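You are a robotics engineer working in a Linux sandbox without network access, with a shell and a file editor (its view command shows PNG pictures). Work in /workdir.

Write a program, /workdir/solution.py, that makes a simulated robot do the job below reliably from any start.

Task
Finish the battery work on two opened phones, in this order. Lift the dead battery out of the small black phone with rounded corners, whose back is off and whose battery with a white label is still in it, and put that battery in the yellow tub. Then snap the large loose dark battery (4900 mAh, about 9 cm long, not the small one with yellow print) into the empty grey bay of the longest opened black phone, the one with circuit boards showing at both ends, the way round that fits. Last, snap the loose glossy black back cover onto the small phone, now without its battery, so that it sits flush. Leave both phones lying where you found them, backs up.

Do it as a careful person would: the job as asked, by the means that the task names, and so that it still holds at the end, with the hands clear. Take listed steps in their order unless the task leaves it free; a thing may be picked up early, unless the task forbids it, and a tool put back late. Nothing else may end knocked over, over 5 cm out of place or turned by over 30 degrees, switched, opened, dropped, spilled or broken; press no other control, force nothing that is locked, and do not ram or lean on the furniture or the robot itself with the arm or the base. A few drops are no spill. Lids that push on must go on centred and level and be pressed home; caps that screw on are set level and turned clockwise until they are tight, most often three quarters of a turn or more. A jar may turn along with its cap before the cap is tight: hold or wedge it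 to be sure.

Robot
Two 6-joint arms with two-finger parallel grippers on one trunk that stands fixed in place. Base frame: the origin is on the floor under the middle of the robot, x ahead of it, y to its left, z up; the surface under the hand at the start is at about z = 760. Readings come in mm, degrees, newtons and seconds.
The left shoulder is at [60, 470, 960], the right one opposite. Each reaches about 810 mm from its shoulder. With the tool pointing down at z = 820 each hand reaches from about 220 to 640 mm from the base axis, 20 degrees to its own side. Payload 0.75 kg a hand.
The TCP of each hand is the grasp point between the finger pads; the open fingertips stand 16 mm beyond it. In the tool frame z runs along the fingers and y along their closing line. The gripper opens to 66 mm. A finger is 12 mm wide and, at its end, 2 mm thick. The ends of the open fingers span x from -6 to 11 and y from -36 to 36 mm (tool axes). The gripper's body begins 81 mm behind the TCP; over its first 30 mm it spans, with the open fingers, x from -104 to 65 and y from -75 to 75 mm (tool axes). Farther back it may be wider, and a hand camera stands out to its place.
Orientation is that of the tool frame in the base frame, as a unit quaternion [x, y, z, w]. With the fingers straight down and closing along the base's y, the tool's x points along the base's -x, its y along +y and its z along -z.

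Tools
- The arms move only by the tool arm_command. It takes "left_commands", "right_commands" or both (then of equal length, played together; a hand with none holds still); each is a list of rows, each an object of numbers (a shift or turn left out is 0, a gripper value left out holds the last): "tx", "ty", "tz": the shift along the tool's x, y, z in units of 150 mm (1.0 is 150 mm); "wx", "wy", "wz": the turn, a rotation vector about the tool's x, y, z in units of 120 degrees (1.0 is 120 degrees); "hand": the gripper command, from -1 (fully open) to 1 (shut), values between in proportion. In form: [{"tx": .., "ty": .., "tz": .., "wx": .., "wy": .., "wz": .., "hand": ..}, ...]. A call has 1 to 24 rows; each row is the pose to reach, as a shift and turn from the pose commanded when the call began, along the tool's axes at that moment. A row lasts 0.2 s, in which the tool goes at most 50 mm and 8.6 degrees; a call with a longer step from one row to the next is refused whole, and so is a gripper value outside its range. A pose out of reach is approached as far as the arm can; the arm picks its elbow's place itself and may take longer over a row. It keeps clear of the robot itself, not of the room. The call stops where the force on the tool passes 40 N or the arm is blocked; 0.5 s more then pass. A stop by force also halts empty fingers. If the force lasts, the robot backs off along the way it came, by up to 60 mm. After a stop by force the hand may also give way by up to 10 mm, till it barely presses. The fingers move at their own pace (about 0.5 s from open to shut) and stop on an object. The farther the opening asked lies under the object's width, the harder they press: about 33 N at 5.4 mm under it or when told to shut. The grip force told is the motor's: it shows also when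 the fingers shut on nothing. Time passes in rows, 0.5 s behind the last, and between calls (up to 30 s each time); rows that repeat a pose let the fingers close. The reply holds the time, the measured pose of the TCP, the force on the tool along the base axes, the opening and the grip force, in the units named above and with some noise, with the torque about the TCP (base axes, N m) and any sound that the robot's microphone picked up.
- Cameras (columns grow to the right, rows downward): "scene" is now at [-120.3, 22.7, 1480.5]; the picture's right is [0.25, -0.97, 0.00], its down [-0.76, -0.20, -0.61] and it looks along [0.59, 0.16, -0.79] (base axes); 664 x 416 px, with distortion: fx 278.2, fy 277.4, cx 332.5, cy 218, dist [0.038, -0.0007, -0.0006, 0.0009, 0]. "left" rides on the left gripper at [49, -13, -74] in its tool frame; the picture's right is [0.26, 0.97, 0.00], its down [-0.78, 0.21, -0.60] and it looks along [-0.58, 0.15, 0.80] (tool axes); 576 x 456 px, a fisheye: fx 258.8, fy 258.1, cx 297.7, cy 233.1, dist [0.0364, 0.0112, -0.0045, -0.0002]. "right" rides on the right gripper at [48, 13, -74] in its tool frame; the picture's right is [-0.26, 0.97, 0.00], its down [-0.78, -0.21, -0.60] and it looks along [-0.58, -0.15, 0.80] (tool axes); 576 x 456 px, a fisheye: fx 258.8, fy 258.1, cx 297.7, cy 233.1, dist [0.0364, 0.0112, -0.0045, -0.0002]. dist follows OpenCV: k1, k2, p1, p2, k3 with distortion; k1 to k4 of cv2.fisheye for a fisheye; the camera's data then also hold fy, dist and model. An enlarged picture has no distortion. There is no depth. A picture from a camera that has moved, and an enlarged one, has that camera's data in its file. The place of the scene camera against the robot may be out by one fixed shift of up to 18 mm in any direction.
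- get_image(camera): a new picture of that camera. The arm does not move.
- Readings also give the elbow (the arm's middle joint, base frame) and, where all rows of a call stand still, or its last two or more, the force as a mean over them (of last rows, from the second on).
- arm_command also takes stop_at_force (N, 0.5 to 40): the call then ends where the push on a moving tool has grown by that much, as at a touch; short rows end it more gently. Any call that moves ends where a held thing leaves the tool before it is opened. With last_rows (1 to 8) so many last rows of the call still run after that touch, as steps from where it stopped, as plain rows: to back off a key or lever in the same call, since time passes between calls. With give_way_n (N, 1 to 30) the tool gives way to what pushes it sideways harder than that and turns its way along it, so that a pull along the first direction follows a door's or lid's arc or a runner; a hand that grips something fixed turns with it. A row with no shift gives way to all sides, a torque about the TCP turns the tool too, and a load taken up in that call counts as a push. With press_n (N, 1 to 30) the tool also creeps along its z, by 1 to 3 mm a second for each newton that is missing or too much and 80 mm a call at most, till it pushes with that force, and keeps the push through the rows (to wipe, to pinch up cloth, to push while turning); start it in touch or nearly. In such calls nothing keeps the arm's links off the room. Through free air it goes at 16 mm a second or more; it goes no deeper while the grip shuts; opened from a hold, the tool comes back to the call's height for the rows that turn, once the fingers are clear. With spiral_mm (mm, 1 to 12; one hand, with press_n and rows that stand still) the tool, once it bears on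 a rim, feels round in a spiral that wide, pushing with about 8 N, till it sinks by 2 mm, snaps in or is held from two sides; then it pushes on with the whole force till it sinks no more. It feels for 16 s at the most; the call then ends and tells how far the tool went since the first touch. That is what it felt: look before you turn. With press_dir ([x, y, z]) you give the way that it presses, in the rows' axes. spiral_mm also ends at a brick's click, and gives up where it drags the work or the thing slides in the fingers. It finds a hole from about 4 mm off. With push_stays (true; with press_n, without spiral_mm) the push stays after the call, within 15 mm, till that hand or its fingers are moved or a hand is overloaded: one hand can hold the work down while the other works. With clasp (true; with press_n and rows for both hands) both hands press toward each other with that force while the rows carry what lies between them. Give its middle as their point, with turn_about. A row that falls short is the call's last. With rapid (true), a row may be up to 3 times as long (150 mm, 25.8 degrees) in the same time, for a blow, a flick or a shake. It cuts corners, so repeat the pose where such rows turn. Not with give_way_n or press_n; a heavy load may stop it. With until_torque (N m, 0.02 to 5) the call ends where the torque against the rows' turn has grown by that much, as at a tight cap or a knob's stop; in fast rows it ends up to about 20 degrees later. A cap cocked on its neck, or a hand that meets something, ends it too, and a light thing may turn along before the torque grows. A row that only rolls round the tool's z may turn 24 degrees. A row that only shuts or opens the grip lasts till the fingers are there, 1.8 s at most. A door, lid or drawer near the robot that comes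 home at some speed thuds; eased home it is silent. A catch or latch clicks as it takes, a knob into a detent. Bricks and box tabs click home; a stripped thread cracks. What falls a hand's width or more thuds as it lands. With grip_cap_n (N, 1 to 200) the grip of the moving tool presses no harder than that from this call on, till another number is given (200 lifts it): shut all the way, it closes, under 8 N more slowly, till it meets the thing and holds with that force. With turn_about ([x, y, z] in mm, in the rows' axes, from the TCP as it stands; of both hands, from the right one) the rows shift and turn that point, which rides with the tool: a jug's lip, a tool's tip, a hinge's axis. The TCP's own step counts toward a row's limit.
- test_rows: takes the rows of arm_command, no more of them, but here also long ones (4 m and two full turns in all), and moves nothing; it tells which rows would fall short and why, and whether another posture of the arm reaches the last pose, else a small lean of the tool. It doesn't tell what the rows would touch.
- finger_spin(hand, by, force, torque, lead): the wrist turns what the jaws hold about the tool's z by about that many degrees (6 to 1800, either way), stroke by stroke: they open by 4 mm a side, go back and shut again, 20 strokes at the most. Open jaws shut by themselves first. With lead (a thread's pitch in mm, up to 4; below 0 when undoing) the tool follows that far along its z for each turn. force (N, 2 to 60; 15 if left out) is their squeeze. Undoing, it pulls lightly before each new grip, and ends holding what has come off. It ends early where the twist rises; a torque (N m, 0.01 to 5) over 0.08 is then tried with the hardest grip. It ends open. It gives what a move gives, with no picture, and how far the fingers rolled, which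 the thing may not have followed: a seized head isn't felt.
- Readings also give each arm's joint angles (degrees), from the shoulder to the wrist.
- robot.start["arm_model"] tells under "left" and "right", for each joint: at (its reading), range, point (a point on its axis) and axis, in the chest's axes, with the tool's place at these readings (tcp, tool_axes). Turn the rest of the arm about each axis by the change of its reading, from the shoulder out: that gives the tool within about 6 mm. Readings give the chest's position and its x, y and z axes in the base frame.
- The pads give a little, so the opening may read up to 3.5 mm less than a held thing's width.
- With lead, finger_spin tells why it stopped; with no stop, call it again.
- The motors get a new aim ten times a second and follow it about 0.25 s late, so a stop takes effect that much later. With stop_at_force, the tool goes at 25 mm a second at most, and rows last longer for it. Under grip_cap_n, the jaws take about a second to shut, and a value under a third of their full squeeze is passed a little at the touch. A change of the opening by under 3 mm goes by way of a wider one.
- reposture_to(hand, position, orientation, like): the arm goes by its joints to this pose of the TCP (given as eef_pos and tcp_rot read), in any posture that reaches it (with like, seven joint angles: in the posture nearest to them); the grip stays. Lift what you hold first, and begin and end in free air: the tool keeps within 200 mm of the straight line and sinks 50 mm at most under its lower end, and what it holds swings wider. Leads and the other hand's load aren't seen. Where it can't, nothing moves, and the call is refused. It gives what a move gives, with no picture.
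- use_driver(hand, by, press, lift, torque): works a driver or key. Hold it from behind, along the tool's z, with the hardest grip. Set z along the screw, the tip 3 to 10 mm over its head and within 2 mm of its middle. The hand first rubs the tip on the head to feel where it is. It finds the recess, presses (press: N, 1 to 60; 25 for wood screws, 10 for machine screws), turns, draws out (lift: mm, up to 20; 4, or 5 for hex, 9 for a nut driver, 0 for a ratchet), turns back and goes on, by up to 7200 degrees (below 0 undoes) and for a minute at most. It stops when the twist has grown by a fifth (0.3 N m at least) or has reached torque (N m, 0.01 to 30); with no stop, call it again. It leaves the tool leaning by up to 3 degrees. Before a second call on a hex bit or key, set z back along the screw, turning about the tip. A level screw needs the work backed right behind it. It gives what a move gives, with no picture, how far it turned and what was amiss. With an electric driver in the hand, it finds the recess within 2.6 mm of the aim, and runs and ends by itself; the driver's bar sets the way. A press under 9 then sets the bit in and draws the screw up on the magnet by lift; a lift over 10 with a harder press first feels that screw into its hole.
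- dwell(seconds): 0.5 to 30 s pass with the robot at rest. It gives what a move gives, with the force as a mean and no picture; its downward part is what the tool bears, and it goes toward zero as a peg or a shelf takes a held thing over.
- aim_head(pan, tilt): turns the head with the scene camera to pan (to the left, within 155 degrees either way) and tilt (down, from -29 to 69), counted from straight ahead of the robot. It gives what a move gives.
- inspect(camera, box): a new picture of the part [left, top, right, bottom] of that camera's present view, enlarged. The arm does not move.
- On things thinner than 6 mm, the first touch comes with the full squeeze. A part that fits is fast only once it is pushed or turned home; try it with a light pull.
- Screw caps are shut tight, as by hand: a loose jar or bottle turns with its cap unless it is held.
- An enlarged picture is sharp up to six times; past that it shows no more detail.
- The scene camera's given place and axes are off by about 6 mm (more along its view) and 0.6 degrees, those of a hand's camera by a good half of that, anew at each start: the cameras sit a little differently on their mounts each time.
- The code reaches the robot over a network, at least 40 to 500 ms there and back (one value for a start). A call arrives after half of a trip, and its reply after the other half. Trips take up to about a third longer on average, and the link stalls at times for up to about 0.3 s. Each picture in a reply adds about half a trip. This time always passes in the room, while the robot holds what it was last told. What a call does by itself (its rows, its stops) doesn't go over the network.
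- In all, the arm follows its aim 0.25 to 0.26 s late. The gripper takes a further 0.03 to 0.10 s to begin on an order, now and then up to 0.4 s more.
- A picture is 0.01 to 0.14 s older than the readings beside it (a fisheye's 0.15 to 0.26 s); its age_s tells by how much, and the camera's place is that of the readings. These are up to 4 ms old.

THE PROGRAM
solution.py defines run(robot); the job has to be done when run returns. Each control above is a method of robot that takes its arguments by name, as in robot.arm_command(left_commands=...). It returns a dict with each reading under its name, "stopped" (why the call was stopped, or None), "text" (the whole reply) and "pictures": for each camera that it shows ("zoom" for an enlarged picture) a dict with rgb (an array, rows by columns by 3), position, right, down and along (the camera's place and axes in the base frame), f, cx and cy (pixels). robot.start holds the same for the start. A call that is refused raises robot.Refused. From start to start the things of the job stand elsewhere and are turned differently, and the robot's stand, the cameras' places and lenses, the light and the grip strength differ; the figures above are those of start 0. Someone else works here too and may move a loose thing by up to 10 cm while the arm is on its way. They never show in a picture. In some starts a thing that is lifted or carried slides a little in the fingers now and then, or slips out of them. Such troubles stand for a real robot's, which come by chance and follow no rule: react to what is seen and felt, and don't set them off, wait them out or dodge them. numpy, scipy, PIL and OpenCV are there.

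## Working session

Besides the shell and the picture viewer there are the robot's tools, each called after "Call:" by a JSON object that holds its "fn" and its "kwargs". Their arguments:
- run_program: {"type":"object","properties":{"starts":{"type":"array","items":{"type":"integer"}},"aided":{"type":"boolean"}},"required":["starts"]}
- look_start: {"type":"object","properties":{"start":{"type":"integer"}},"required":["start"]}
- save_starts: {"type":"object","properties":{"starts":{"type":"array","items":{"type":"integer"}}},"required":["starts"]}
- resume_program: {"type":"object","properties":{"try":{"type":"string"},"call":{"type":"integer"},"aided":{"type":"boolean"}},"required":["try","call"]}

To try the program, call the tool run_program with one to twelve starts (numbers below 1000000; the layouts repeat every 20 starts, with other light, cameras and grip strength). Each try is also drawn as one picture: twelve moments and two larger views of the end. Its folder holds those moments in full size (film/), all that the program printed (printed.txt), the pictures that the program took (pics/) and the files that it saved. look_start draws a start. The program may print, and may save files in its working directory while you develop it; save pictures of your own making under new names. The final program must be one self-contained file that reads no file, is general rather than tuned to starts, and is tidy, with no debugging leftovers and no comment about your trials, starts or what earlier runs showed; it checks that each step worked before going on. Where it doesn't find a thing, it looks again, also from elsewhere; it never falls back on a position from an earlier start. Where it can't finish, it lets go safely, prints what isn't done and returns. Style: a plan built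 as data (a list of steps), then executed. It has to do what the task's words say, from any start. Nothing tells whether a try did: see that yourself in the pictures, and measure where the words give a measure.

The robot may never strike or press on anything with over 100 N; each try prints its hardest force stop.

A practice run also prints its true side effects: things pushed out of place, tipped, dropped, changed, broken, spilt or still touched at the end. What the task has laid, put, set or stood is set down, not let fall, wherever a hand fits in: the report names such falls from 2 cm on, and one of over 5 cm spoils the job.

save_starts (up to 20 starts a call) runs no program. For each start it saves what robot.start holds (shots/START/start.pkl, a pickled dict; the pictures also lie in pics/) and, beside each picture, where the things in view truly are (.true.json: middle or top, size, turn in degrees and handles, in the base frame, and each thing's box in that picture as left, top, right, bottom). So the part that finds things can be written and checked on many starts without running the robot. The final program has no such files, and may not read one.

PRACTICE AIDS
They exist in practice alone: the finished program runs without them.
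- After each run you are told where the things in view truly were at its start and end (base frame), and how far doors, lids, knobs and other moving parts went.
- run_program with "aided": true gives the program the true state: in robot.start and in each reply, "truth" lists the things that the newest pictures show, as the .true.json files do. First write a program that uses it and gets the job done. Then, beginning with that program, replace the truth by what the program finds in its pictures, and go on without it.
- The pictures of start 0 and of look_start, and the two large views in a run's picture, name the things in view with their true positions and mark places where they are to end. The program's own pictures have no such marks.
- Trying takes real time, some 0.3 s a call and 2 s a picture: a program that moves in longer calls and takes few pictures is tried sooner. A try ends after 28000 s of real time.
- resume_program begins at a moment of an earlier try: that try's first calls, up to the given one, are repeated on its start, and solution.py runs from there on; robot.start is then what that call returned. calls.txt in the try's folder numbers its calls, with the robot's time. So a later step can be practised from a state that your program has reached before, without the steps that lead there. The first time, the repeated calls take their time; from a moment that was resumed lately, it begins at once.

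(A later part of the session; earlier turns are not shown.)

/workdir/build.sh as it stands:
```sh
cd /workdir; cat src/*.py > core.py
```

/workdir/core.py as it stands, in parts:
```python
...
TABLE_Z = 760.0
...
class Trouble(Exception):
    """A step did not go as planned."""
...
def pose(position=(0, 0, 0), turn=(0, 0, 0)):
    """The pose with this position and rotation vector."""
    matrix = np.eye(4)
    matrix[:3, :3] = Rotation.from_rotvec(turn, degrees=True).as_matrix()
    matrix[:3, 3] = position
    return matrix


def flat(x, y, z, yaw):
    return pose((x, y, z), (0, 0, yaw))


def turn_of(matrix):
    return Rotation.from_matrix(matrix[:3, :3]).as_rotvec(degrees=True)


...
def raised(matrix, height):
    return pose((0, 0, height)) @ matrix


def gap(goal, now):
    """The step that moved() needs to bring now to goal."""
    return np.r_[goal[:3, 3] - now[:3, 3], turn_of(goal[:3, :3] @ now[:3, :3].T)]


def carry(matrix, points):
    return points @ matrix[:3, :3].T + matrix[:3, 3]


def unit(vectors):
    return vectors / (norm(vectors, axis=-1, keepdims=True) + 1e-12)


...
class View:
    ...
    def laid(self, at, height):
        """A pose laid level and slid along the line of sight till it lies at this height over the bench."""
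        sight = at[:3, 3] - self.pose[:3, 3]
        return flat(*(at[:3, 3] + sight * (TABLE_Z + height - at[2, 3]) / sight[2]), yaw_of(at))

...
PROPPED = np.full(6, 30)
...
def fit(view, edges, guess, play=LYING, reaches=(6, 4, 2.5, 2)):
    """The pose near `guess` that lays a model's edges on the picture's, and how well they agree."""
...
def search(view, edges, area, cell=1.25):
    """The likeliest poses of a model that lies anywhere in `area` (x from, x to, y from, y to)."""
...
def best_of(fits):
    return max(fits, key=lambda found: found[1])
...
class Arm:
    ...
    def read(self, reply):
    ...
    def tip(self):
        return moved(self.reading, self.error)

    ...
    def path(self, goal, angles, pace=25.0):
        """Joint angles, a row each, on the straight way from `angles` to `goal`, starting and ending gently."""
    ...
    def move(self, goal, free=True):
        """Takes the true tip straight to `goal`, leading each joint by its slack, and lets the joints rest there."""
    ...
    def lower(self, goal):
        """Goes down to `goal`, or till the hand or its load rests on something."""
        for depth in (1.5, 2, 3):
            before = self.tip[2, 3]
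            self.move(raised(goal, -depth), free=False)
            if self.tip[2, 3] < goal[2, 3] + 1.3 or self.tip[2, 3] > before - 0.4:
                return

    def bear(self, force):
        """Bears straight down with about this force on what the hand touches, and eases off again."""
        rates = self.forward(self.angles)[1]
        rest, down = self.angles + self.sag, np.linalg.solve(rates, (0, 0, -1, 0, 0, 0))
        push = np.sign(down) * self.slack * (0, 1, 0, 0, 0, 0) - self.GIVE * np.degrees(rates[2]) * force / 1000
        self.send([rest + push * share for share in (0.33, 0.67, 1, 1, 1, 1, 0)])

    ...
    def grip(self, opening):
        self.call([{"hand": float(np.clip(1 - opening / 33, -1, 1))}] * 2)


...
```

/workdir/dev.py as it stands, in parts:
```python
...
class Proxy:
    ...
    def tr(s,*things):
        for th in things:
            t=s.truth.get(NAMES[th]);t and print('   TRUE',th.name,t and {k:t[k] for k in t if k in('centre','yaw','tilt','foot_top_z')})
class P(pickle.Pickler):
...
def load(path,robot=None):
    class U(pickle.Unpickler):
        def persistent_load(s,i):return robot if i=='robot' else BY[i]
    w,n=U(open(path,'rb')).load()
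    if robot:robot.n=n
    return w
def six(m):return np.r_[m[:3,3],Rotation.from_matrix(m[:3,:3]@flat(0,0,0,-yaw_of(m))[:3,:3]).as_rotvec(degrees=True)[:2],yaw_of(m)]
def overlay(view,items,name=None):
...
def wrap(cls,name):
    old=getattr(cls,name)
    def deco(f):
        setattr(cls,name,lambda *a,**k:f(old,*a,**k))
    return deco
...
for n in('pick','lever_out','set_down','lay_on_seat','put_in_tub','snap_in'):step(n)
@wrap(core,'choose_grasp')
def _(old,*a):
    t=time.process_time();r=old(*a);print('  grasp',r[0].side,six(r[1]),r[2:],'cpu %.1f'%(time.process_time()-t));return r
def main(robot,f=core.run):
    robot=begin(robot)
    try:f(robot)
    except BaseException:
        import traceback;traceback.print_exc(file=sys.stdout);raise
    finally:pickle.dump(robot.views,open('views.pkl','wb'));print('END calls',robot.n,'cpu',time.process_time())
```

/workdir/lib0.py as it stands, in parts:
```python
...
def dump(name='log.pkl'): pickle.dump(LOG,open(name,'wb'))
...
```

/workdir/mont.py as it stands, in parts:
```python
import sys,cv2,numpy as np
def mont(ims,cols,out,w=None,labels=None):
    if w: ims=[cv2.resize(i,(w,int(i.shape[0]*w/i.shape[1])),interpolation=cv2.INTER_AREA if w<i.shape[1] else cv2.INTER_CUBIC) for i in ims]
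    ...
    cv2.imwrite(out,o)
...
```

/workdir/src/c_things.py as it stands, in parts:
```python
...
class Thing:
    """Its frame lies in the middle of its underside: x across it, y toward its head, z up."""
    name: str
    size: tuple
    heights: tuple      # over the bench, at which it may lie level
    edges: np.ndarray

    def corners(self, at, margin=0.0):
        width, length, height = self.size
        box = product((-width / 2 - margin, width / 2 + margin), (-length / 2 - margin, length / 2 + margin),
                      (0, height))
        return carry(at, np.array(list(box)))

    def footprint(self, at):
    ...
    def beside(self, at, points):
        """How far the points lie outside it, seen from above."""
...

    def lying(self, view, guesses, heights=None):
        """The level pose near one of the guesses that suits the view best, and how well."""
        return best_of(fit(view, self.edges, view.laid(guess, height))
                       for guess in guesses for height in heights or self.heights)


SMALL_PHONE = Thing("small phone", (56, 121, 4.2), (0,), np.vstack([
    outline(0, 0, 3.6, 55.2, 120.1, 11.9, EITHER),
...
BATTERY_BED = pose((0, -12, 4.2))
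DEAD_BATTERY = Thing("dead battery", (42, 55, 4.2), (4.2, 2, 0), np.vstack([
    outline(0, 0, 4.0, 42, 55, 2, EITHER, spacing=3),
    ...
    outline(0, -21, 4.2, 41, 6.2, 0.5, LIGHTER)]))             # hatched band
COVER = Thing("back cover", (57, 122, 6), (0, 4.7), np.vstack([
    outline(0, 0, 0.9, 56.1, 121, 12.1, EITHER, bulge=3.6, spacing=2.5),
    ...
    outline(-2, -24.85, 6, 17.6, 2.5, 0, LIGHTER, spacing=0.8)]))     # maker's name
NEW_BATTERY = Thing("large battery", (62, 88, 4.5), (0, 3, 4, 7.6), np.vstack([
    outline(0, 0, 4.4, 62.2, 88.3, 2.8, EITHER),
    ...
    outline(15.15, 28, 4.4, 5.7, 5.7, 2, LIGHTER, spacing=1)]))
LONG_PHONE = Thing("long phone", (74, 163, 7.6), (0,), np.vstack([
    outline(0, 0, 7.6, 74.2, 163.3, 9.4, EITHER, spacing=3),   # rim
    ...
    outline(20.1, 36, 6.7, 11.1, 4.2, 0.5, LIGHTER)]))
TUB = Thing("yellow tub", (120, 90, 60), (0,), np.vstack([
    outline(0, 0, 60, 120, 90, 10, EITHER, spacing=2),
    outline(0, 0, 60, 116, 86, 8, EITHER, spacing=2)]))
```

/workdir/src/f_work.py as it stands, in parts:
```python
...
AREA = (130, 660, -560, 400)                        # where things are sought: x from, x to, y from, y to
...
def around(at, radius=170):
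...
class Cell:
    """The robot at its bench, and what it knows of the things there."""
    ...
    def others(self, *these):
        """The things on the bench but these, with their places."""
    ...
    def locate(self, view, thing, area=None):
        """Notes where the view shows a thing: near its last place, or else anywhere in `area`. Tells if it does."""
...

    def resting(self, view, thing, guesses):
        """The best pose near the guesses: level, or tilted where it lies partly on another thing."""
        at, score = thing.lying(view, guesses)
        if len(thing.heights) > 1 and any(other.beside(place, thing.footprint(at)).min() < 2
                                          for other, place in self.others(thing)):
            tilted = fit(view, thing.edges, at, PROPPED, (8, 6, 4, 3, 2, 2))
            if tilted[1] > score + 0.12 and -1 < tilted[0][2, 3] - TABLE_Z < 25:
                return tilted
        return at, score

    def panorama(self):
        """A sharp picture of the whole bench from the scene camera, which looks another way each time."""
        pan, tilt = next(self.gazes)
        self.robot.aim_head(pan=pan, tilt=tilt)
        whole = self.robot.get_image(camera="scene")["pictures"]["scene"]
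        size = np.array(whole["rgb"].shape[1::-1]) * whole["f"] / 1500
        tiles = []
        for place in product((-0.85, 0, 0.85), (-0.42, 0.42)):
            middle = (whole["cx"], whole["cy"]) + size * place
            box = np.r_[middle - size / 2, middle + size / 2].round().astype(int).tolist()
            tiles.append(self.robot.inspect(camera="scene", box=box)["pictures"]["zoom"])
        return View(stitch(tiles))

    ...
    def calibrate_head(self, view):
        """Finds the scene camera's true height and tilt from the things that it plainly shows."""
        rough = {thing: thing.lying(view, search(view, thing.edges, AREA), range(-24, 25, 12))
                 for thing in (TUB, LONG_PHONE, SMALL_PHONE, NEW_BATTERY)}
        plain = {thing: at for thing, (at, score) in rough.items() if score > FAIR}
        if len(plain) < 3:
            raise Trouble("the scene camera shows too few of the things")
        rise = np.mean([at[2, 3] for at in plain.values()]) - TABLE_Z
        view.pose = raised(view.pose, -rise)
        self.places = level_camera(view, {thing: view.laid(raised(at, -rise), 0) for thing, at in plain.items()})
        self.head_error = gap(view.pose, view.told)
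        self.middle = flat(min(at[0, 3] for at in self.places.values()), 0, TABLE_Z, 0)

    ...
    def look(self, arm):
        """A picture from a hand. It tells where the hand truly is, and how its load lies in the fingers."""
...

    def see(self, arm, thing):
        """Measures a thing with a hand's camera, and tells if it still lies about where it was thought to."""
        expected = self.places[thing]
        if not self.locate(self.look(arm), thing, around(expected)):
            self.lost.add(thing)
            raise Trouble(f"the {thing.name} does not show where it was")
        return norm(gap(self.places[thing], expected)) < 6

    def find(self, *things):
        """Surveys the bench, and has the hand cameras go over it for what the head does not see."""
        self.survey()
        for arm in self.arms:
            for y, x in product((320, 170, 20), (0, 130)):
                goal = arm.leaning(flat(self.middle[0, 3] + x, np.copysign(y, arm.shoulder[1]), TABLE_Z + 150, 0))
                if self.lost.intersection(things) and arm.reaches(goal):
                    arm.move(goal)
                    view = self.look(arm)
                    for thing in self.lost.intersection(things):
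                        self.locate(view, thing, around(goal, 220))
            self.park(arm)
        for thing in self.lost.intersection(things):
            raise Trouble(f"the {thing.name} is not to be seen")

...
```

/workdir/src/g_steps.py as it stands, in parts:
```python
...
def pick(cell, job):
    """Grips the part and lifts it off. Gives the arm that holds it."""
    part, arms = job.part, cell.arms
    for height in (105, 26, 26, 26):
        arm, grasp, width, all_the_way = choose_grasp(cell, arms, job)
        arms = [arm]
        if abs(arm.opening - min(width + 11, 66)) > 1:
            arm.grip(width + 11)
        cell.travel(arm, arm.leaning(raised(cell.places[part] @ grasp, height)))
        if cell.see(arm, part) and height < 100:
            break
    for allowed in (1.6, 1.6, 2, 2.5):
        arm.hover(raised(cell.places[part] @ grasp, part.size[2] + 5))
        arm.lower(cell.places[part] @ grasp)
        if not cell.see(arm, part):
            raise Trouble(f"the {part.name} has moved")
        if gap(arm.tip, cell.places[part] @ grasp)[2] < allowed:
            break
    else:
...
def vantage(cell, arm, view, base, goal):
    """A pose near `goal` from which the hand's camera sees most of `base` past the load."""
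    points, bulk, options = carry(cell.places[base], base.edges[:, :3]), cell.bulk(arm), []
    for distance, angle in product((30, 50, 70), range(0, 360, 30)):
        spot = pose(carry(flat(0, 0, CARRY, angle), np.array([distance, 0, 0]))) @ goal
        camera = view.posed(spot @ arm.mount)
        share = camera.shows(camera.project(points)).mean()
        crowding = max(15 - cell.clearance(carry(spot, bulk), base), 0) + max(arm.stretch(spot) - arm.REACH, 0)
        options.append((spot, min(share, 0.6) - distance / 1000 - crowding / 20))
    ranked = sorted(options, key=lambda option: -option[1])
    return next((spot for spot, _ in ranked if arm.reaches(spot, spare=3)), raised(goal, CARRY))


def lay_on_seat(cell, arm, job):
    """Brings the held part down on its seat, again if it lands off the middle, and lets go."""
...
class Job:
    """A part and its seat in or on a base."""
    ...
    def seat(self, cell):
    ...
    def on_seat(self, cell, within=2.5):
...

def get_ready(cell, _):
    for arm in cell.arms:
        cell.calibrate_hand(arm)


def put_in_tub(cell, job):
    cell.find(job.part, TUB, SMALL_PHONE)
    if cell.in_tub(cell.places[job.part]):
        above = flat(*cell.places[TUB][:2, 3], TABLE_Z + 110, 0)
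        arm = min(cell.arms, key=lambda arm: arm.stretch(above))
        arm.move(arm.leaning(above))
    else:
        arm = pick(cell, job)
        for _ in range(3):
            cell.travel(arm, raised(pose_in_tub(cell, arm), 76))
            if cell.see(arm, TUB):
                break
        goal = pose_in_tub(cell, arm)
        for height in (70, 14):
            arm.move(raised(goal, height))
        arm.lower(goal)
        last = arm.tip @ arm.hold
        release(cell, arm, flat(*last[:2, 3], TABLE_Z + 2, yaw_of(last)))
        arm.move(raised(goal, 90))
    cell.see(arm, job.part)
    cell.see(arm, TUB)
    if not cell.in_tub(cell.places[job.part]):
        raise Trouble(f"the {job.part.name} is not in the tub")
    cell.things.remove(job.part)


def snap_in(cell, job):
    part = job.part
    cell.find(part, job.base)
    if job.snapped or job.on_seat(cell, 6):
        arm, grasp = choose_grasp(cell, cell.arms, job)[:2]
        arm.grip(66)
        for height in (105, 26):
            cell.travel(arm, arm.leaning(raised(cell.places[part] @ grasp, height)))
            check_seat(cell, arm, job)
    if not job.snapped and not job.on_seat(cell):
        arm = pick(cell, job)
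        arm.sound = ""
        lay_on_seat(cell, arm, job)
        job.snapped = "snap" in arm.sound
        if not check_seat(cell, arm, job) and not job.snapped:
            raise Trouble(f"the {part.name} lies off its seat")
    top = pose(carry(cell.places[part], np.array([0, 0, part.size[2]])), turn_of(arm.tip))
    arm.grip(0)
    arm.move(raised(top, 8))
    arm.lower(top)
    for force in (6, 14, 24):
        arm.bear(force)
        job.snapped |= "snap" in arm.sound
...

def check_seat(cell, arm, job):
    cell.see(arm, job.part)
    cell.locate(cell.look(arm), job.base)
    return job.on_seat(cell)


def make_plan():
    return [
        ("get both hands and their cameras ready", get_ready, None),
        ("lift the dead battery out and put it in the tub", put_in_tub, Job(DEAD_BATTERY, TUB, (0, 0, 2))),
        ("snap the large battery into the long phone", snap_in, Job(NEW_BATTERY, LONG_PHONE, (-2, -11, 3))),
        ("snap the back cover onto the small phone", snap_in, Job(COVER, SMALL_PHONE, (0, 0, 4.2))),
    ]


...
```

View /workdir/runs/028_start9/film.png

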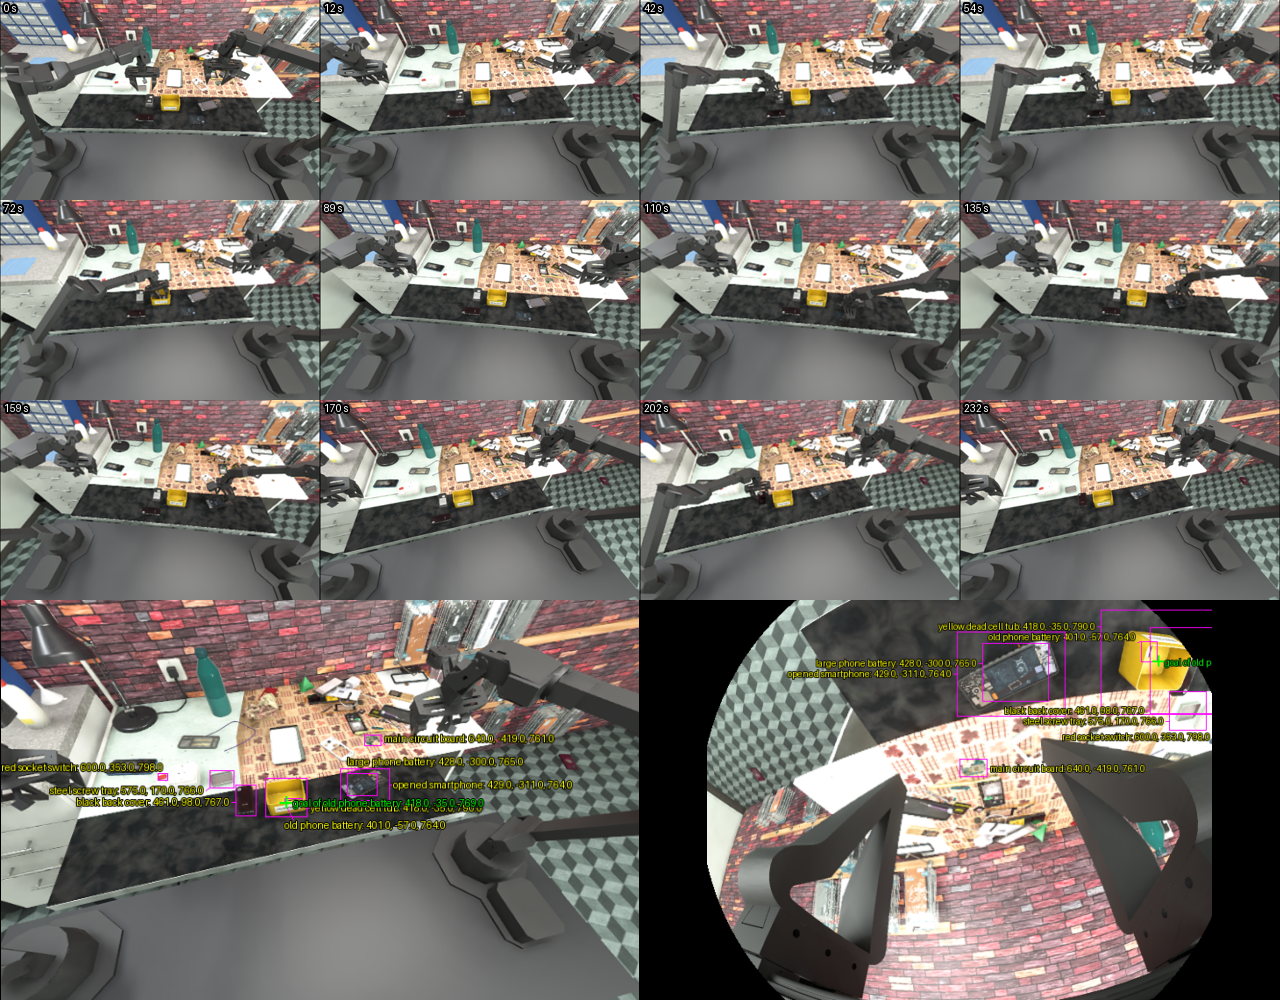

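```bash
cd /workdir && python3 - <<'E'
def sub(p,*pairs):
    s=open(p).read()
    for a,b in zip(pairs[::2],pairs[1::2]):
        assert s.count(a)==1,(a,s.count(a))
        s=s.replace(a,b)
    open(p,'w').write(s)
open('ed.py','w').write('''def sub(p,*pairs):
    s=open(p).read()
    for a,b in zip(pairs[::2],pairs[1::2]):
        if isinstance(a,tuple):
            assert s.count(a[0])==1,(a,s.count(a[0]))
            i=s.index(a[0]);j=s.index(a[1],i+1) if a[1] else len(s);s=s[:i]+b+s[j:];continue
        assert s.count(a)==1,(a,s.count(a))
        s=s.replace(a,b)
    open(p,'w').write(s)
''')
from ed import sub
sub('src/c_things.py',
'    heights: tuple      # over the bench, at which it may lie level\n','    floors: tuple       # the heights at which a loose part may lie level on or in it\n',
('    def lying(','SMALL_PHONE = '),'\n',
'(56, 121, 4.2), (0,), ','(56, 121, 4.2), (4.2, 5.2), ','(4.2, 2, 0), ','(), ','(0, 4.7), ','(), ','(0, 3, 4, 7.6), ','(), ',
'(74, 163, 7.6), (0,), ','(74, 163, 7.6), (3, 4, 7.6), ','(120, 90, 60), (0,), ','(120, 90, 60), (2,), ')
s=open('src/c_things.py').read().replace('.min()\n\n\n\nSMALL','.min()\n\n\nSMALL');open('src/c_things.py','w').write(s)
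sub('src/f_work.py',
('    def resting(','    def panorama'),'''    def under(self, thing, at):
        """What a loose part lies on or in, wholly or partly, each with how far outside it the part's middle is."""
        return {other: other.beside(place, at[:3, 3]) for other, place in self.others(thing)
                if not thing.floors and other.floors and other.beside(place, thing.footprint(at)).min() < 0}

    def resting(self, view, thing, guesses):
        """The best pose near the guesses: level, or tilted where it lies partly on another thing."""
        def floors(at):
            return next((other.floors for other, beside in self.under(thing, at).items() if beside < 0), (0,))

        at, score = best_of(fit(view, thing.edges, view.laid(guess, z)) for guess in guesses for z in floors(guess))
        if self.under(thing, at):
            tilted = fit(view, thing.edges, at, PROPPED, (8, 6, 4, 3, 2, 2))
            if tilted[1] > score + 0.12 and -1 < tilted[0][2, 3] - TABLE_Z < 25:
                return tilted
        return at, score

''',
'''        """A sharp picture of the whole bench from the scene camera, which looks another way each time."""
        pan, tilt = next(self.gazes)
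        self.robot.aim_head(pan=pan, tilt=tilt)
''','''        """A sharp picture of the whole bench from the scene camera."""
''',
'    def panorama(self):','''    def turn_head(self):
        pan, tilt = next(self.gazes)
        self.robot.aim_head(pan=pan, tilt=tilt)

    def panorama(self):''',
'''        rough = {thing: thing.lying(view, search(view, thing.edges, AREA), range(-24, 25, 12))
                 for thing''','''        rough = {thing: best_of(fit(view, thing.edges, view.laid(guess, z))
                                for guess in search(view, thing.edges, AREA) for z in range(-24, 25, 12))
                 for thing''',
'''        if len(plain) < 3:
''','''        if len(plain) < 3:
            self.turn_head()
''',
('    def see(','    def find('),'''    def see(self, arm, thing):
        """Measures a thing and what it lies on with a hand's camera. Tells if it is about where it was thought."""
        expected, view = self.places[thing], self.look(arm)
        for other in self.under(thing, expected):
            self.locate(view, other, around(expected))
        if not self.locate(view, thing, around(expected)):
            self.lost.add(thing)
            raise Trouble(f"the {thing.name} does not show where it was")
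        return norm(gap(self.places[thing], expected)) < 6

''',
'''        for thing in self.lost.intersection(things):
            raise''','''        for thing in self.lost.intersection(things):
            self.turn_head()
            raise''')
sub('src/g_steps.py',
'''def get_ready(cell, _):
''','''def get_ready(cell, _):
    cell.turn_head()
''',
'''    cell.see(arm, job.part)
    cell.see(arm, TUB)
''','''    cell.see(arm, job.part)
''',
('def check_seat(','def make_plan'),'',
'            check_seat(cell, arm, job)\n','            cell.see(arm, part)\n',
'''        if not check_seat(cell, arm, job) and not job.snapped:''','''        cell.see(arm, part)
        if not job.snapped and not job.on_seat(cell):''',
'''min(share, 0.6) - distance / 1000 - crowding / 20''','''min(share, 0.6) - (distance + spot[0, 3]) / 1000 - crowding / 20''')
sub('dev.py',"def main(robot,f=core.run):","def main(robot,f=core.run):\n    Cell.tried=[]")
E
sh build.sh; cat > solution.py <<'E'
import sys; sys.path.insert(0,'/workdir')
from dev import *
def go(robot):
    cell,arm,job=load('/workdir/runs/028_start9/cp61.pkl',robot)
    d=np.array(eval(open('/workdir/cases.txt').read()))
    j2=Job(job.part,job.base,tuple(np.array(job.offset)+d))
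    lay_on_seat(cell,arm,j2);cell.see(arm,job.part);print('OFF',six(inv(job.seat(cell))@cell.places[job.part]));robot.tr(job.part,job.base)
    P(open(f'cp{robot.n}.pkl','wb')).dump(((cell,arm,job),robot.n));print('OFF cp',robot.n)
    top=pose(carry(cell.places[job.part],np.array([0,0,4.5])),turn_of(arm.tip))
    arm.grip(0);arm.move(raised(top,8));arm.lower(top)
    for f in(6,14):arm.bear(f)
    arm.move(raised(top,30));arm.grip(66);cell.see(arm,job.part);print('OFF',six(inv(job.seat(cell))@cell.places[job.part]));robot.tr(job.part,job.base)
def run(robot):main(robot,go)
E
echo "(2.2,0,0)" > cases.txt
```

```text
(no output)
```

Call:
{"fn": "resume_program", "kwargs": {"try": "028_start9", "call": 61, "aided": true}}

```text
start 9: the program ran to its end; ended at 164 s after 30 calls; force stops 0; side effects: none; picture: runs/029_start9/film.png
truly, at the start (base frame, mm): black smartphone middle [460.0, 100.0, 762.0], turned -90.0 degrees; old phone battery middle [448.0, 100.0, 766.0], turned -90.0 degrees; yellow dead cell tub middle [420.0, -40.0, 790.0], turned -90.0 degrees; opened smartphone middle [430.0, -311.0, 764.0], turned -163.0 degrees; black back cover middle [320.0, 120.0, 763.0], turned 0.0 degrees; large phone battery middle [310.0, -200.0, 762.0], turned 0.0 degrees; steel screw tray middle [575.0, 170.0, 766.0], turned -86.0 degrees; white phone frame middle [627.0, -270.0, 764.0], turned -63.0 degrees; red socket switch middle [600.0, 353.0, 798.0], turned to -12.0 degrees (shut -12.0, open 12.0)
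truly, at the end (base frame, mm): black smartphone middle [460.0, 98.0, 762.0], turned -90.0 degrees; old phone battery middle [401.0, -57.0, 764.0], turned 177.0 degrees; yellow dead cell tub middle [418.0, -35.0, 790.0], turned -92.0 degrees; opened smartphone middle [431.0, -311.0, 764.0], turned -163.0 degrees; large phone battery middle [427.0, -300.0, 770.0], turned -163.0 degrees; white phone frame middle [627.0, -270.0, 764.0], turned -63.0 degrees; tiny phone screw middle [706.0, -291.0, 761.0], turned -10.0 degrees; toothbrush middle [680.0, -450.0, 768.0], turned 86.0 degrees; white tablet middle [689.0, -75.0, 773.0], turned -95.0 degrees; black tablet middle [702.0, -85.0, 764.0], turned -93.0 degrees; phone chassis middle [762.0, -390.0, 763.0], turned -91.0 degrees; silver screwdriver middle [696.0, -544.0, 765.0], turned -63.0 degrees; red socket switch middle [600.0, 353.0, 798.0], turned to -12.0 degrees (shut -12.0, open 12.0); small charging plug middle [677.0, -584.0, 763.0], turned 123.0 degrees; black back cover middle [320.0, 120.0, 763.0], turned 0.0 degrees; phone battery middle [803.0, -494.0, 762.0], turned -130.0 degrees
truly, parts that move: red socket switch turns from -12 (shut) to 12 (open) degrees: -12 at the start, -12 to -12 on the way, -12 at the end
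```

```bash
cd /workdir; grep -E "OFF|TRUE|SOUND|STOP|bear|Error|Trouble" runs/029_start9/out.txt | cut -c1-200; echo "(0,3,0)" > cases.txt
```

```text
OFF [ 2.71 -0.03  5.08 -1.01 -0.28  0.45]
   TRUE large battery {'centre': [427.0, -299.0, 770.0], 'yaw': -163.0, 'tilt': 0, 'foot_top_z': [768.0, 772.0]}
   TRUE long phone {'centre': [431.0, -311.0, 764.0], 'yaw': -163.0, 'tilt': 0, 'foot_top_z': [760.0, 768.0]}
OFF cp 83
  87 bear 6 [ 435.71 -300.95  772.65   -0.05    0.38  107.22] F [2.7, 1.4, -1.6]
  88 bear 14 [ 435.72 -301.05  772.55   -0.06    0.39  107.21] F [-1.8, 0.2, 0.3]
OFF [ 2.93 -0.92  4.6   0.   -0.    0.28]
   TRUE large battery {'centre': [427.0, -300.0, 770.0], 'yaw': -163.0, 'tilt': 0, 'foot_top_z': [768.0, 772.0]}
   TRUE long phone {'centre': [431.0, -311.0, 764.0], 'yaw': -163.0, 'tilt': 0, 'foot_top_z': [760.0, 768.0]}
```

Call:
{"fn": "resume_program", "kwargs": {"try": "028_start9", "call": 61, "aided": true}}

```text
start 9: the program ran to its end; ended at 154 s after 24 calls; force stops 0; side effects: none; picture: runs/030_start9/film.png
truly, at the start (base frame, mm): black smartphone middle [460.0, 100.0, 762.0], turned -90.0 degrees; old phone battery middle [448.0, 100.0, 766.0], turned -90.0 degrees; yellow dead cell tub middle [420.0, -40.0, 790.0], turned -90.0 degrees; opened smartphone middle [430.0, -311.0, 764.0], turned -163.0 degrees; black back cover middle [320.0, 120.0, 763.0], turned 0.0 degrees; large phone battery middle [310.0, -200.0, 762.0], turned 0.0 degrees; steel screw tray middle [575.0, 170.0, 766.0], turned -86.0 degrees; white phone frame middle [627.0, -270.0, 764.0], turned -63.0 degrees; red socket switch middle [600.0, 353.0, 798.0], turned to -12.0 degrees (shut -12.0, open 12.0)
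truly, at the end (base frame, mm): black smartphone middle [460.0, 98.0, 762.0], turned -90.0 degrees; old phone battery middle [401.0, -57.0, 764.0], turned 177.0 degrees; yellow dead cell tub middle [418.0, -35.0, 790.0], turned -92.0 degrees; opened smartphone middle [431.0, -311.0, 764.0], turned -163.0 degrees; large phone battery middle [430.0, -302.0, 768.0], turned -163.0 degrees; white phone frame middle [627.0, -270.0, 764.0], turned -63.0 degrees; main circuit board middle [640.0, -419.0, 761.0], turned -91.0 degrees; tiny phone screw middle [706.0, -291.0, 761.0], turned -10.0 degrees; toothbrush middle [680.0, -450.0, 768.0], turned 86.0 degrees; charging port board middle [709.0, -467.0, 761.0], turned -112.0 degrees; white tablet middle [689.0, -75.0, 773.0], turned -95.0 degrees; phone chassis middle [762.0, -390.0, 763.0], turned -91.0 degrees; black tablet middle [702.0, -85.0, 764.0], turned -93.0 degrees; silver screwdriver middle [696.0, -544.0, 765.0], turned -63.0 degrees; small charging plug middle [677.0, -584.0, 763.0], turned 123.0 degrees; red socket switch middle [600.0, 353.0, 798.0], turned to -12.0 degrees (shut -12.0, open 12.0)
truly, parts that move: red socket switch turns from -12 (shut) to 12 (open) degrees: -12 at the start, -12 to -12 on the way, -12 at the end; silver screwdriver swivel cap turns from 0 (shut) to 360 (open) degrees: -0 at the start, -0 to -0 on the way, -0 at the end
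```

```bash
cd /workdir; grep -E "OFF|TRUE|SOUND|STOP|bear|Error|Trouble" runs/030_start9/out.txt | cut -c1-200; echo "(-4.5,0,0)" > cases.txt
```

```text
OFF [0.43 2.99 2.35 2.87 0.18 0.17]
   TRUE large battery {'centre': [430.0, -303.0, 768.0], 'yaw': -163.0, 'tilt': 3, 'foot_top_z': [763.0, 772.0]}
   TRUE long phone {'centre': [431.0, -311.0, 764.0], 'yaw': -163.0, 'tilt': 0, 'foot_top_z': [760.0, 768.0]}
OFF cp 77
  81 bear 6 [ 438.27 -303.48  771.02    0.81    0.23  106.57] F [2.5, -1.1, -2.9]
  82 bear 14 [ 438.17 -303.4   770.93    0.75    0.21  106.38] F [-0.9, -0.6, 0.8]
OFF [0.3  2.72 2.43 2.9  0.13 0.09]
   TRUE large battery {'centre': [430.0, -302.0, 768.0], 'yaw': -163.0, 'tilt': 3, 'foot_top_z': [763.0, 772.0]}
   TRUE long phone {'centre': [431.0, -311.0, 764.0], 'yaw': -163.0, 'tilt': 0, 'foot_top_z': [760.0, 768.0]}
```

Call:
{"fn": "resume_program", "kwargs": {"try": "028_start9", "call": 61, "aided": true}}

```text
start 9: the program ran to its end; ended at 152 s after 21 calls; force stops 0; side effects: none; picture: runs/031_start9/film.png
truly, at the start (base frame, mm): black smartphone middle [460.0, 100.0, 762.0], turned -90.0 degrees; old phone battery middle [448.0, 100.0, 766.0], turned -90.0 degrees; yellow dead cell tub middle [420.0, -40.0, 790.0], turned -90.0 degrees; opened smartphone middle [430.0, -311.0, 764.0], turned -163.0 degrees; black back cover middle [320.0, 120.0, 763.0], turned 0.0 degrees; large phone battery middle [310.0, -200.0, 762.0], turned 0.0 degrees; steel screw tray middle [575.0, 170.0, 766.0], turned -86.0 degrees; white phone frame middle [627.0, -270.0, 764.0], turned -63.0 degrees; red socket switch middle [600.0, 353.0, 798.0], turned to -12.0 degrees (shut -12.0, open 12.0)
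truly, at the end (base frame, mm): black smartphone middle [460.0, 98.0, 762.0], turned -90.0 degrees; old phone battery middle [401.0, -57.0, 764.0], turned 177.0 degrees; yellow dead cell tub middle [418.0, -35.0, 790.0], turned -92.0 degrees; opened smartphone middle [430.0, -311.0, 764.0], turned -163.0 degrees; large phone battery middle [433.0, -299.0, 768.0], turned -163.0 degrees; white phone frame middle [627.0, -270.0, 764.0], turned -63.0 degrees; main circuit board middle [640.0, -419.0, 761.0], turned -91.0 degrees; tiny phone screw middle [706.0, -291.0, 761.0], turned -10.0 degrees; toothbrush middle [680.0, -450.0, 768.0], turned 86.0 degrees; charging port board middle [709.0, -467.0, 761.0], turned -112.0 degrees; white tablet middle [689.0, -75.0, 773.0], turned -95.0 degrees; black tablet middle [702.0, -85.0, 764.0], turned -93.0 degrees; phone chassis middle [762.0, -390.0, 763.0], turned -91.0 degrees; silver screwdriver middle [696.0, -544.0, 765.0], turned -63.0 degrees; small charging plug middle [677.0, -584.0, 763.0], turned 123.0 degrees; red socket switch middle [600.0, 353.0, 798.0], turned to -12.0 degrees (shut -12.0, open 12.0)
truly, parts that move: red socket switch turns from -12 (shut) to 12 (open) degrees: -12 at the start, -12 to -12 on the way, -12 at the end; silver screwdriver swivel cap turns from 0 (shut) to 360 (open) degrees: -0 at the start, -0 to -0 on the way, -0 at the end
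```

```bash
cd /workdir; grep -E "OFF|TRUE|SOUND|STOP|bear|Error|Trouble" runs/031_start9/out.txt | cut -c1-200; python3 mont.py v/a.png 4 480 runs/028_start9/ov/065_long.jpg $(for r in 029 030 031; do ls runs/${r}_start9/ov/*large* | tail -1; done)
```

```text
OFF [-5.17  0.04  2.44 -0.17  5.13 -0.04]
   TRUE large battery {'centre': [433.0, -299.0, 768.0], 'yaw': -163.0, 'tilt': 5, 'foot_top_z': [763.0, 772.0]}
   TRUE long phone {'centre': [430.0, -311.0, 764.0], 'yaw': -163.0, 'tilt': 0, 'foot_top_z': [760.0, 768.0]}
OFF cp 74
  78 bear 6 [ 441.68 -299.53  770.93    0.23   -0.17  107.27] F [6.2, 2.1, -1.1]
  79 bear 14 [ 441.52 -299.64  770.93    0.15   -0.23  107.3 ] F [0.4, 0.4, -2.8]
OFF [-4.25  0.19  2.37 -0.19  5.14 -0.07]
   TRUE large battery {'centre': [433.0, -299.0, 768.0], 'yaw': -163.0, 'tilt': 5, 'foot_top_z': [763.0, 772.0]}
   TRUE long phone {'centre': [430.0, -311.0, 764.0], 'yaw': -163.0, 'tilt': 0, 'foot_top_z': [760.0, 768.0]}
```

View /workdir/v/a.png

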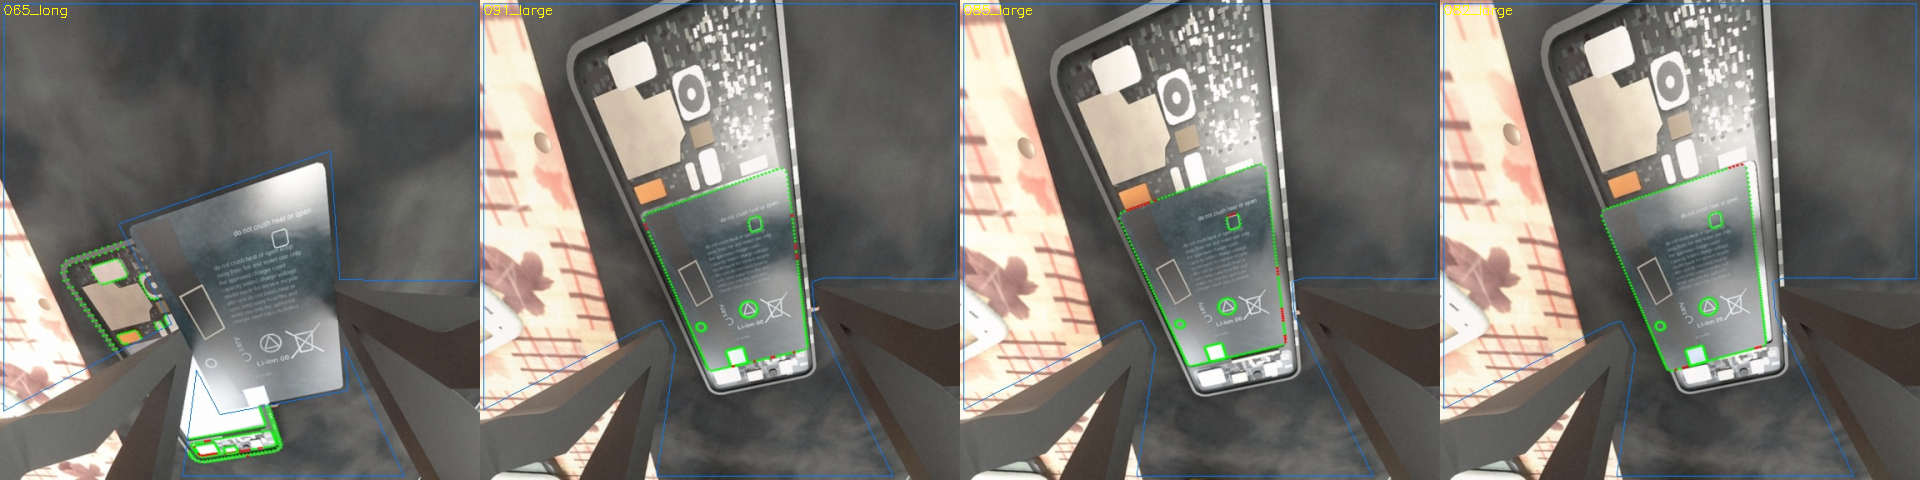

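```bash
cd /workdir && python3 - <<'E'
from ed import sub
sub('dev.py',"@wrap(core,'choose_grasp')","""@wrap(core,'release')
def _(old,cell,arm,place):
    print('  release at',six(inv(place)@arm.tip@arm.hold));return old(cell,arm,place)
@wrap(core,'choose_grasp')""")
E
echo "(1.3,-1.3,0)" > cases.txt
```

```text
(no output)
```

Call:
{"fn": "resume_program", "kwargs": {"try": "028_start9", "call": 61, "aided": true}}

```text
start 9: the program ran to its end; ended at 161 s after 28 calls; force stops 0; side effects: none; picture: runs/032_start9/film.png
truly, at the start (base frame, mm): black smartphone middle [460.0, 100.0, 762.0], turned -90.0 degrees; old phone battery middle [448.0, 100.0, 766.0], turned -90.0 degrees; yellow dead cell tub middle [420.0, -40.0, 790.0], turned -90.0 degrees; opened smartphone middle [430.0, -311.0, 764.0], turned -163.0 degrees; black back cover middle [320.0, 120.0, 763.0], turned 0.0 degrees; large phone battery middle [310.0, -200.0, 762.0], turned 0.0 degrees; steel screw tray middle [575.0, 170.0, 766.0], turned -86.0 degrees; white phone frame middle [627.0, -270.0, 764.0], turned -63.0 degrees; red socket switch middle [600.0, 353.0, 798.0], turned to -12.0 degrees (shut -12.0, open 12.0)
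truly, at the end (base frame, mm): black smartphone middle [460.0, 98.0, 762.0], turned -90.0 degrees; old phone battery middle [401.0, -57.0, 764.0], turned 177.0 degrees; yellow dead cell tub middle [418.0, -35.0, 790.0], turned -92.0 degrees; opened smartphone middle [430.0, -311.0, 764.0], turned -163.0 degrees; large phone battery middle [426.0, -299.0, 770.0], turned -163.0 degrees; white phone frame middle [627.0, -270.0, 764.0], turned -63.0 degrees; main circuit board middle [640.0, -419.0, 761.0], turned -91.0 degrees; tiny phone screw middle [706.0, -291.0, 761.0], turned -10.0 degrees; toothbrush middle [680.0, -450.0, 768.0], turned 86.0 degrees; charging port board middle [709.0, -467.0, 761.0], turned -112.0 degrees; white tablet middle [689.0, -75.0, 773.0], turned -95.0 degrees; black tablet middle [702.0, -85.0, 764.0], turned -93.0 degrees; phone chassis middle [762.0, -390.0, 763.0], turned -91.0 degrees; silver screwdriver middle [696.0, -544.0, 765.0], turned -63.0 degrees; red socket switch middle [600.0, 353.0, 798.0], turned to -12.0 degrees (shut -12.0, open 12.0); small charging plug middle [677.0, -584.0, 763.0], turned 123.0 degrees
truly, parts that move: red socket switch turns from -12 (shut) to 12 (open) degrees: -12 at the start, -12 to -12 on the way, -12 at the end; silver screwdriver swivel cap turns from 0 (shut) to 360 (open) degrees: -0 at the start, -0 to -0 on the way, -0 at the end
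```

```bash
cd /workdir && grep -E "release|OFF|TRUE|SOUND|STOP|bear|Error|Trouble" runs/032_start9/out.txt | cut -c1-200; echo "(-1.3,0,0)" > cases.txt
```

```text
  release at [ 0.33 -0.77  4.49 -0.08  0.11 -0.2 ]
OFF [ 2.23 -0.04  4.6   0.   -0.   -0.1 ]
   TRUE large battery {'centre': [425.0, -299.0, 770.0], 'yaw': -163.0, 'tilt': 0, 'foot_top_z': [768.0, 772.0]}
   TRUE long phone {'centre': [429.0, -311.0, 764.0], 'yaw': -163.0, 'tilt': 0, 'foot_top_z': [760.0, 768.0]}
OFF cp 81
  85 bear 6 [ 434.3  -301.61  772.79   -0.67   -0.01  106.53] F [4.9, 1.8, -1.4]
  86 bear 14 [ 434.33 -301.6   772.79   -0.65   -0.05  106.53] F [1.5, 1.4, -0.2]
OFF [ 1.94 -2.11  4.6   0.   -0.   -0.24]
   TRUE large battery {'centre': [426.0, -299.0, 770.0], 'yaw': -163.0, 'tilt': 0, 'foot_top_z': [768.0, 772.0]}
   TRUE long phone {'centre': [430.0, -311.0, 764.0], 'yaw': -163.0, 'tilt': 0, 'foot_top_z': [760.0, 768.0]}
```

Call:
{"fn": "resume_program", "kwargs": {"try": "028_start9", "call": 61, "aided": true}}

```text
start 9: the program ran to its end; ended at 152 s after 21 calls; force stops 0; side effects: none; picture: runs/033_start9/film.png
truly, at the start (base frame, mm): black smartphone middle [460.0, 100.0, 762.0], turned -90.0 degrees; old phone battery middle [448.0, 100.0, 766.0], turned -90.0 degrees; yellow dead cell tub middle [420.0, -40.0, 790.0], turned -90.0 degrees; opened smartphone middle [430.0, -311.0, 764.0], turned -163.0 degrees; black back cover middle [320.0, 120.0, 763.0], turned 0.0 degrees; large phone battery middle [310.0, -200.0, 762.0], turned 0.0 degrees; steel screw tray middle [575.0, 170.0, 766.0], turned -86.0 degrees; white phone frame middle [627.0, -270.0, 764.0], turned -63.0 degrees; red socket switch middle [600.0, 353.0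, 798.0], turned to -12.0 degrees (shut -12.0, open 12.0)
truly, at the end (base frame, mm): black smartphone middle [460.0, 98.0, 762.0], turned -90.0 degrees; old phone battery middle [401.0, -57.0, 764.0], turned 177.0 degrees; yellow dead cell tub middle [418.0, -35.0, 790.0], turned -92.0 degrees; opened smartphone middle [427.0, -312.0, 764.0], turned -163.0 degrees; large phone battery middle [428.0, -300.0, 768.0], turned -163.0 degrees; white phone frame middle [627.0, -270.0, 764.0], turned -63.0 degrees; main circuit board middle [640.0, -419.0, 761.0], turned -91.0 degrees; tiny phone screw middle [706.0, -291.0, 761.0], turned -10.0 degrees; toothbrush middle [680.0, -450.0, 768.0], turned 86.0 degrees; charging port board middle [709.0, -467.0, 761.0], turned -112.0 degrees; white tablet middle [689.0, -75.0, 773.0], turned -95.0 degrees; black tablet middle [702.0, -85.0, 764.0], turned -93.0 degrees; phone chassis middle [762.0, -390.0, 763.0], turned -91.0 degrees; silver screwdriver middle [696.0, -544.0, 765.0], turned -63.0 degrees; red socket switch middle [600.0, 353.0, 798.0], turned to -12.0 degrees (shut -12.0, open 12.0); small charging plug middle [677.0, -584.0, 763.0], turned 123.0 degrees
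truly, parts that move: red socket switch turns from -12 (shut) to 12 (open) degrees: -12 at the start, -12 to -12 on the way, -12 at the end; silver screwdriver swivel cap turns from 0 (shut) to 360 (open) degrees: -0 at the start, -0 to -0 on the way, -0 at the end
```

```bash
cd /workdir && grep -E "release|OFF|TRUE|SOUND|STOP|bear|Error|Trouble" runs/033_start9/out.txt | cut -c1-200
```

```text
  release at [-0.71  0.13  5.    0.15  0.53 -0.15]
OFF [-3.13 -0.3   2.31 -0.15  5.14 -0.2 ]
   TRUE large battery {'centre': [429.0, -299.0, 768.0], 'yaw': -163.0, 'tilt': 5, 'foot_top_z': [763.0, 772.0]}
   TRUE long phone {'centre': [427.0, -312.0, 764.0], 'yaw': -163.0, 'tilt': 0, 'foot_top_z': [760.0, 768.0]}
OFF cp 74
  78 bear 6 [ 436.31 -300.49  770.41   -0.03   -0.89  107.03] F [6.5, 2.3, -1.8]
  79 bear 14 [ 436.03 -300.57  770.41   -0.06   -0.87  106.97] F [3.0, 1.4, -3.0]
OFF [-2.42  0.04  4.6   0.   -0.    0.3 ]
   TRUE large battery {'centre': [428.0, -300.0, 768.0], 'yaw': -163.0, 'tilt': 4, 'foot_top_z': [763.0, 772.0]}
   TRUE long phone {'centre': [427.0, -312.0, 764.0], 'yaw': -163.0, 'tilt': 0, 'foot_top_z': [760.0, 768.0]}
```

```bash
cd /workdir && cat > solution.py <<'E'
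import sys; sys.path.insert(0,'/workdir')
from dev import *
def go(robot):
    cell,arm,job=load(open('/workdir/cases.txt').read().strip(),robot);part=job.part
    def measure():
        v=cell.look(arm);cell.locate(v,job.base)
        at,sc=best_of(cell.resting(v,part,[cell.places[part]@flat(x,y,0,0)]) for x,y in product((0,-2,2),repeat=2));cell.places[part]=at
        print('OFF',six(inv(job.seat(cell))@at),sc);robot.tr(part,job.base);overlay(v,[(part.edges,at)],f'ov/{robot.n}m.jpg')
    measure();arm.grip(0)
    for k in range(3):
        top=pose(carry(cell.places[part],np.array([0,0,4.5])),turn_of(arm.tip))
        d=gap(job.seat(cell),cell.places[part])[:3]*(1,1,0)
        arm.move(raised(top,8));arm.lower(top);a=arm.tip
        arm.move(pose(d+unit(d)*3+(0,0,-4))@arm.tip,free=False);print('OFF drag',d,gap(arm.tip,a))
        arm.move(raised(arm.tip,22));cell.places[part]=pose(d)@cell.places[part];measure()
        if cell.places[part][2,3]<764.5:break
def run(robot):main(robot,go)
E
echo /workdir/runs/030_start9/cp77.pkl > cases.txt
```

```text
(no output)
```

Call:
{"fn": "resume_program", "kwargs": {"try": "030_start9", "call": 77, "aided": true}}

```text
start 9: the program ran to its end; ended at 151 s after 7 calls; force stops 0; side effects: none; picture: runs/034_start9/film.png
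truly, at the start (base frame, mm): black smartphone middle [460.0, 100.0, 762.0], turned -90.0 degrees; old phone battery middle [448.0, 100.0, 766.0], turned -90.0 degrees; yellow dead cell tub middle [420.0, -40.0, 790.0], turned -90.0 degrees; opened smartphone middle [430.0, -311.0, 764.0], turned -163.0 degrees; black back cover middle [320.0, 120.0, 763.0], turned 0.0 degrees; large phone battery middle [310.0, -200.0, 762.0], turned 0.0 degrees; steel screw tray middle [575.0, 170.0, 766.0], turned -86.0 degrees; white phone frame middle [627.0, -270.0, 764.0], turned -63.0 degrees; red socket switch middle [600.0, 353.0, 798.0], turned to -12.0 degrees (shut -12.0, open 12.0)
truly, at the end (base frame, mm): black smartphone middle [460.0, 98.0, 762.0], turned -90.0 degrees; old phone battery middle [401.0, -57.0, 764.0], turned 177.0 degrees; yellow dead cell tub middle [418.0, -35.0, 790.0], turned -92.0 degrees; opened smartphone middle [431.0, -311.0, 764.0], turned -163.0 degrees; large phone battery middle [430.0, -300.0, 765.0], turned -163.0 degrees; white phone frame middle [627.0, -270.0, 764.0], turned -63.0 degrees; main circuit board middle [640.0, -419.0, 761.0], turned -91.0 degrees; toothbrush middle [680.0, -450.0, 768.0], turned 86.0 degrees; charging port board middle [709.0, -467.0, 761.0], turned -112.0 degrees; white tablet middle [689.0, -75.0, 773.0], turned -95.0 degrees; black tablet middle [702.0, -85.0, 764.0], turned -93.0 degrees; phone chassis middle [762.0, -390.0, 763.0], turned -91.0 degrees; silver screwdriver middle [696.0, -544.0, 765.0], turned -63.0 degrees; red socket switch middle [600.0, 353.0, 798.0], turned to -12.0 degrees (shut -12.0, open 12.0); silver screwdriver swivel cap middle [747.0, -513.0, 766.0], turned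 to -0.0 degrees (shut 0.0, open 360.0); black back cover middle [320.0, 120.0, 763.0], turned 0.0 degrees
truly, parts that move: red socket switch turns from -12 (shut) to 12 (open) degrees: -12 at the start, -12 to -12 on the way, -12 at the end; silver screwdriver swivel cap turns from 0 (shut) to 360 (open) degrees: -0 at the start, -0 to -0 on the way, -0 at the end
```

```bash
cd /workdir && grep -E "release|OFF|TRUE|SOUND|STOP|bear|Error|Trouble" runs/034_start9/out.txt | cut -c1-200; echo /workdir/runs/032_start9/cp81.pkl > cases.txt
```

```text
OFF [0.42 3.01 2.32 2.88 0.15 0.16] 0.9142716042643702
   TRUE large battery {'centre': [430.0, -303.0, 768.0], 'yaw': -163.0, 'tilt': 3, 'foot_top_z': [763.0, 772.0]}
   TRUE long phone {'centre': [431.0, -311.0, 764.0], 'yaw': -163.0, 'tilt': 0, 'foot_top_z': [760.0, 768.0]}
   SOUND 82 heard: snap 'snap'
OFF drag [-0.49  3.   -0.  ] [-0.88  7.16 -2.69 -0.13 -0.08  0.06]
OFF [-0.04 -0.17 -0.   -0.   -0.    0.1 ] 0.8825666572398163
   TRUE large battery {'centre': [430.0, -300.0, 765.0], 'yaw': -163.0, 'tilt': 0, 'foot_top_z': [763.0, 767.0]}
   TRUE long phone {'centre': [431.0, -311.0, 764.0], 'yaw': -163.0, 'tilt': 0, 'foot_top_z': [760.0, 768.0]}
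```

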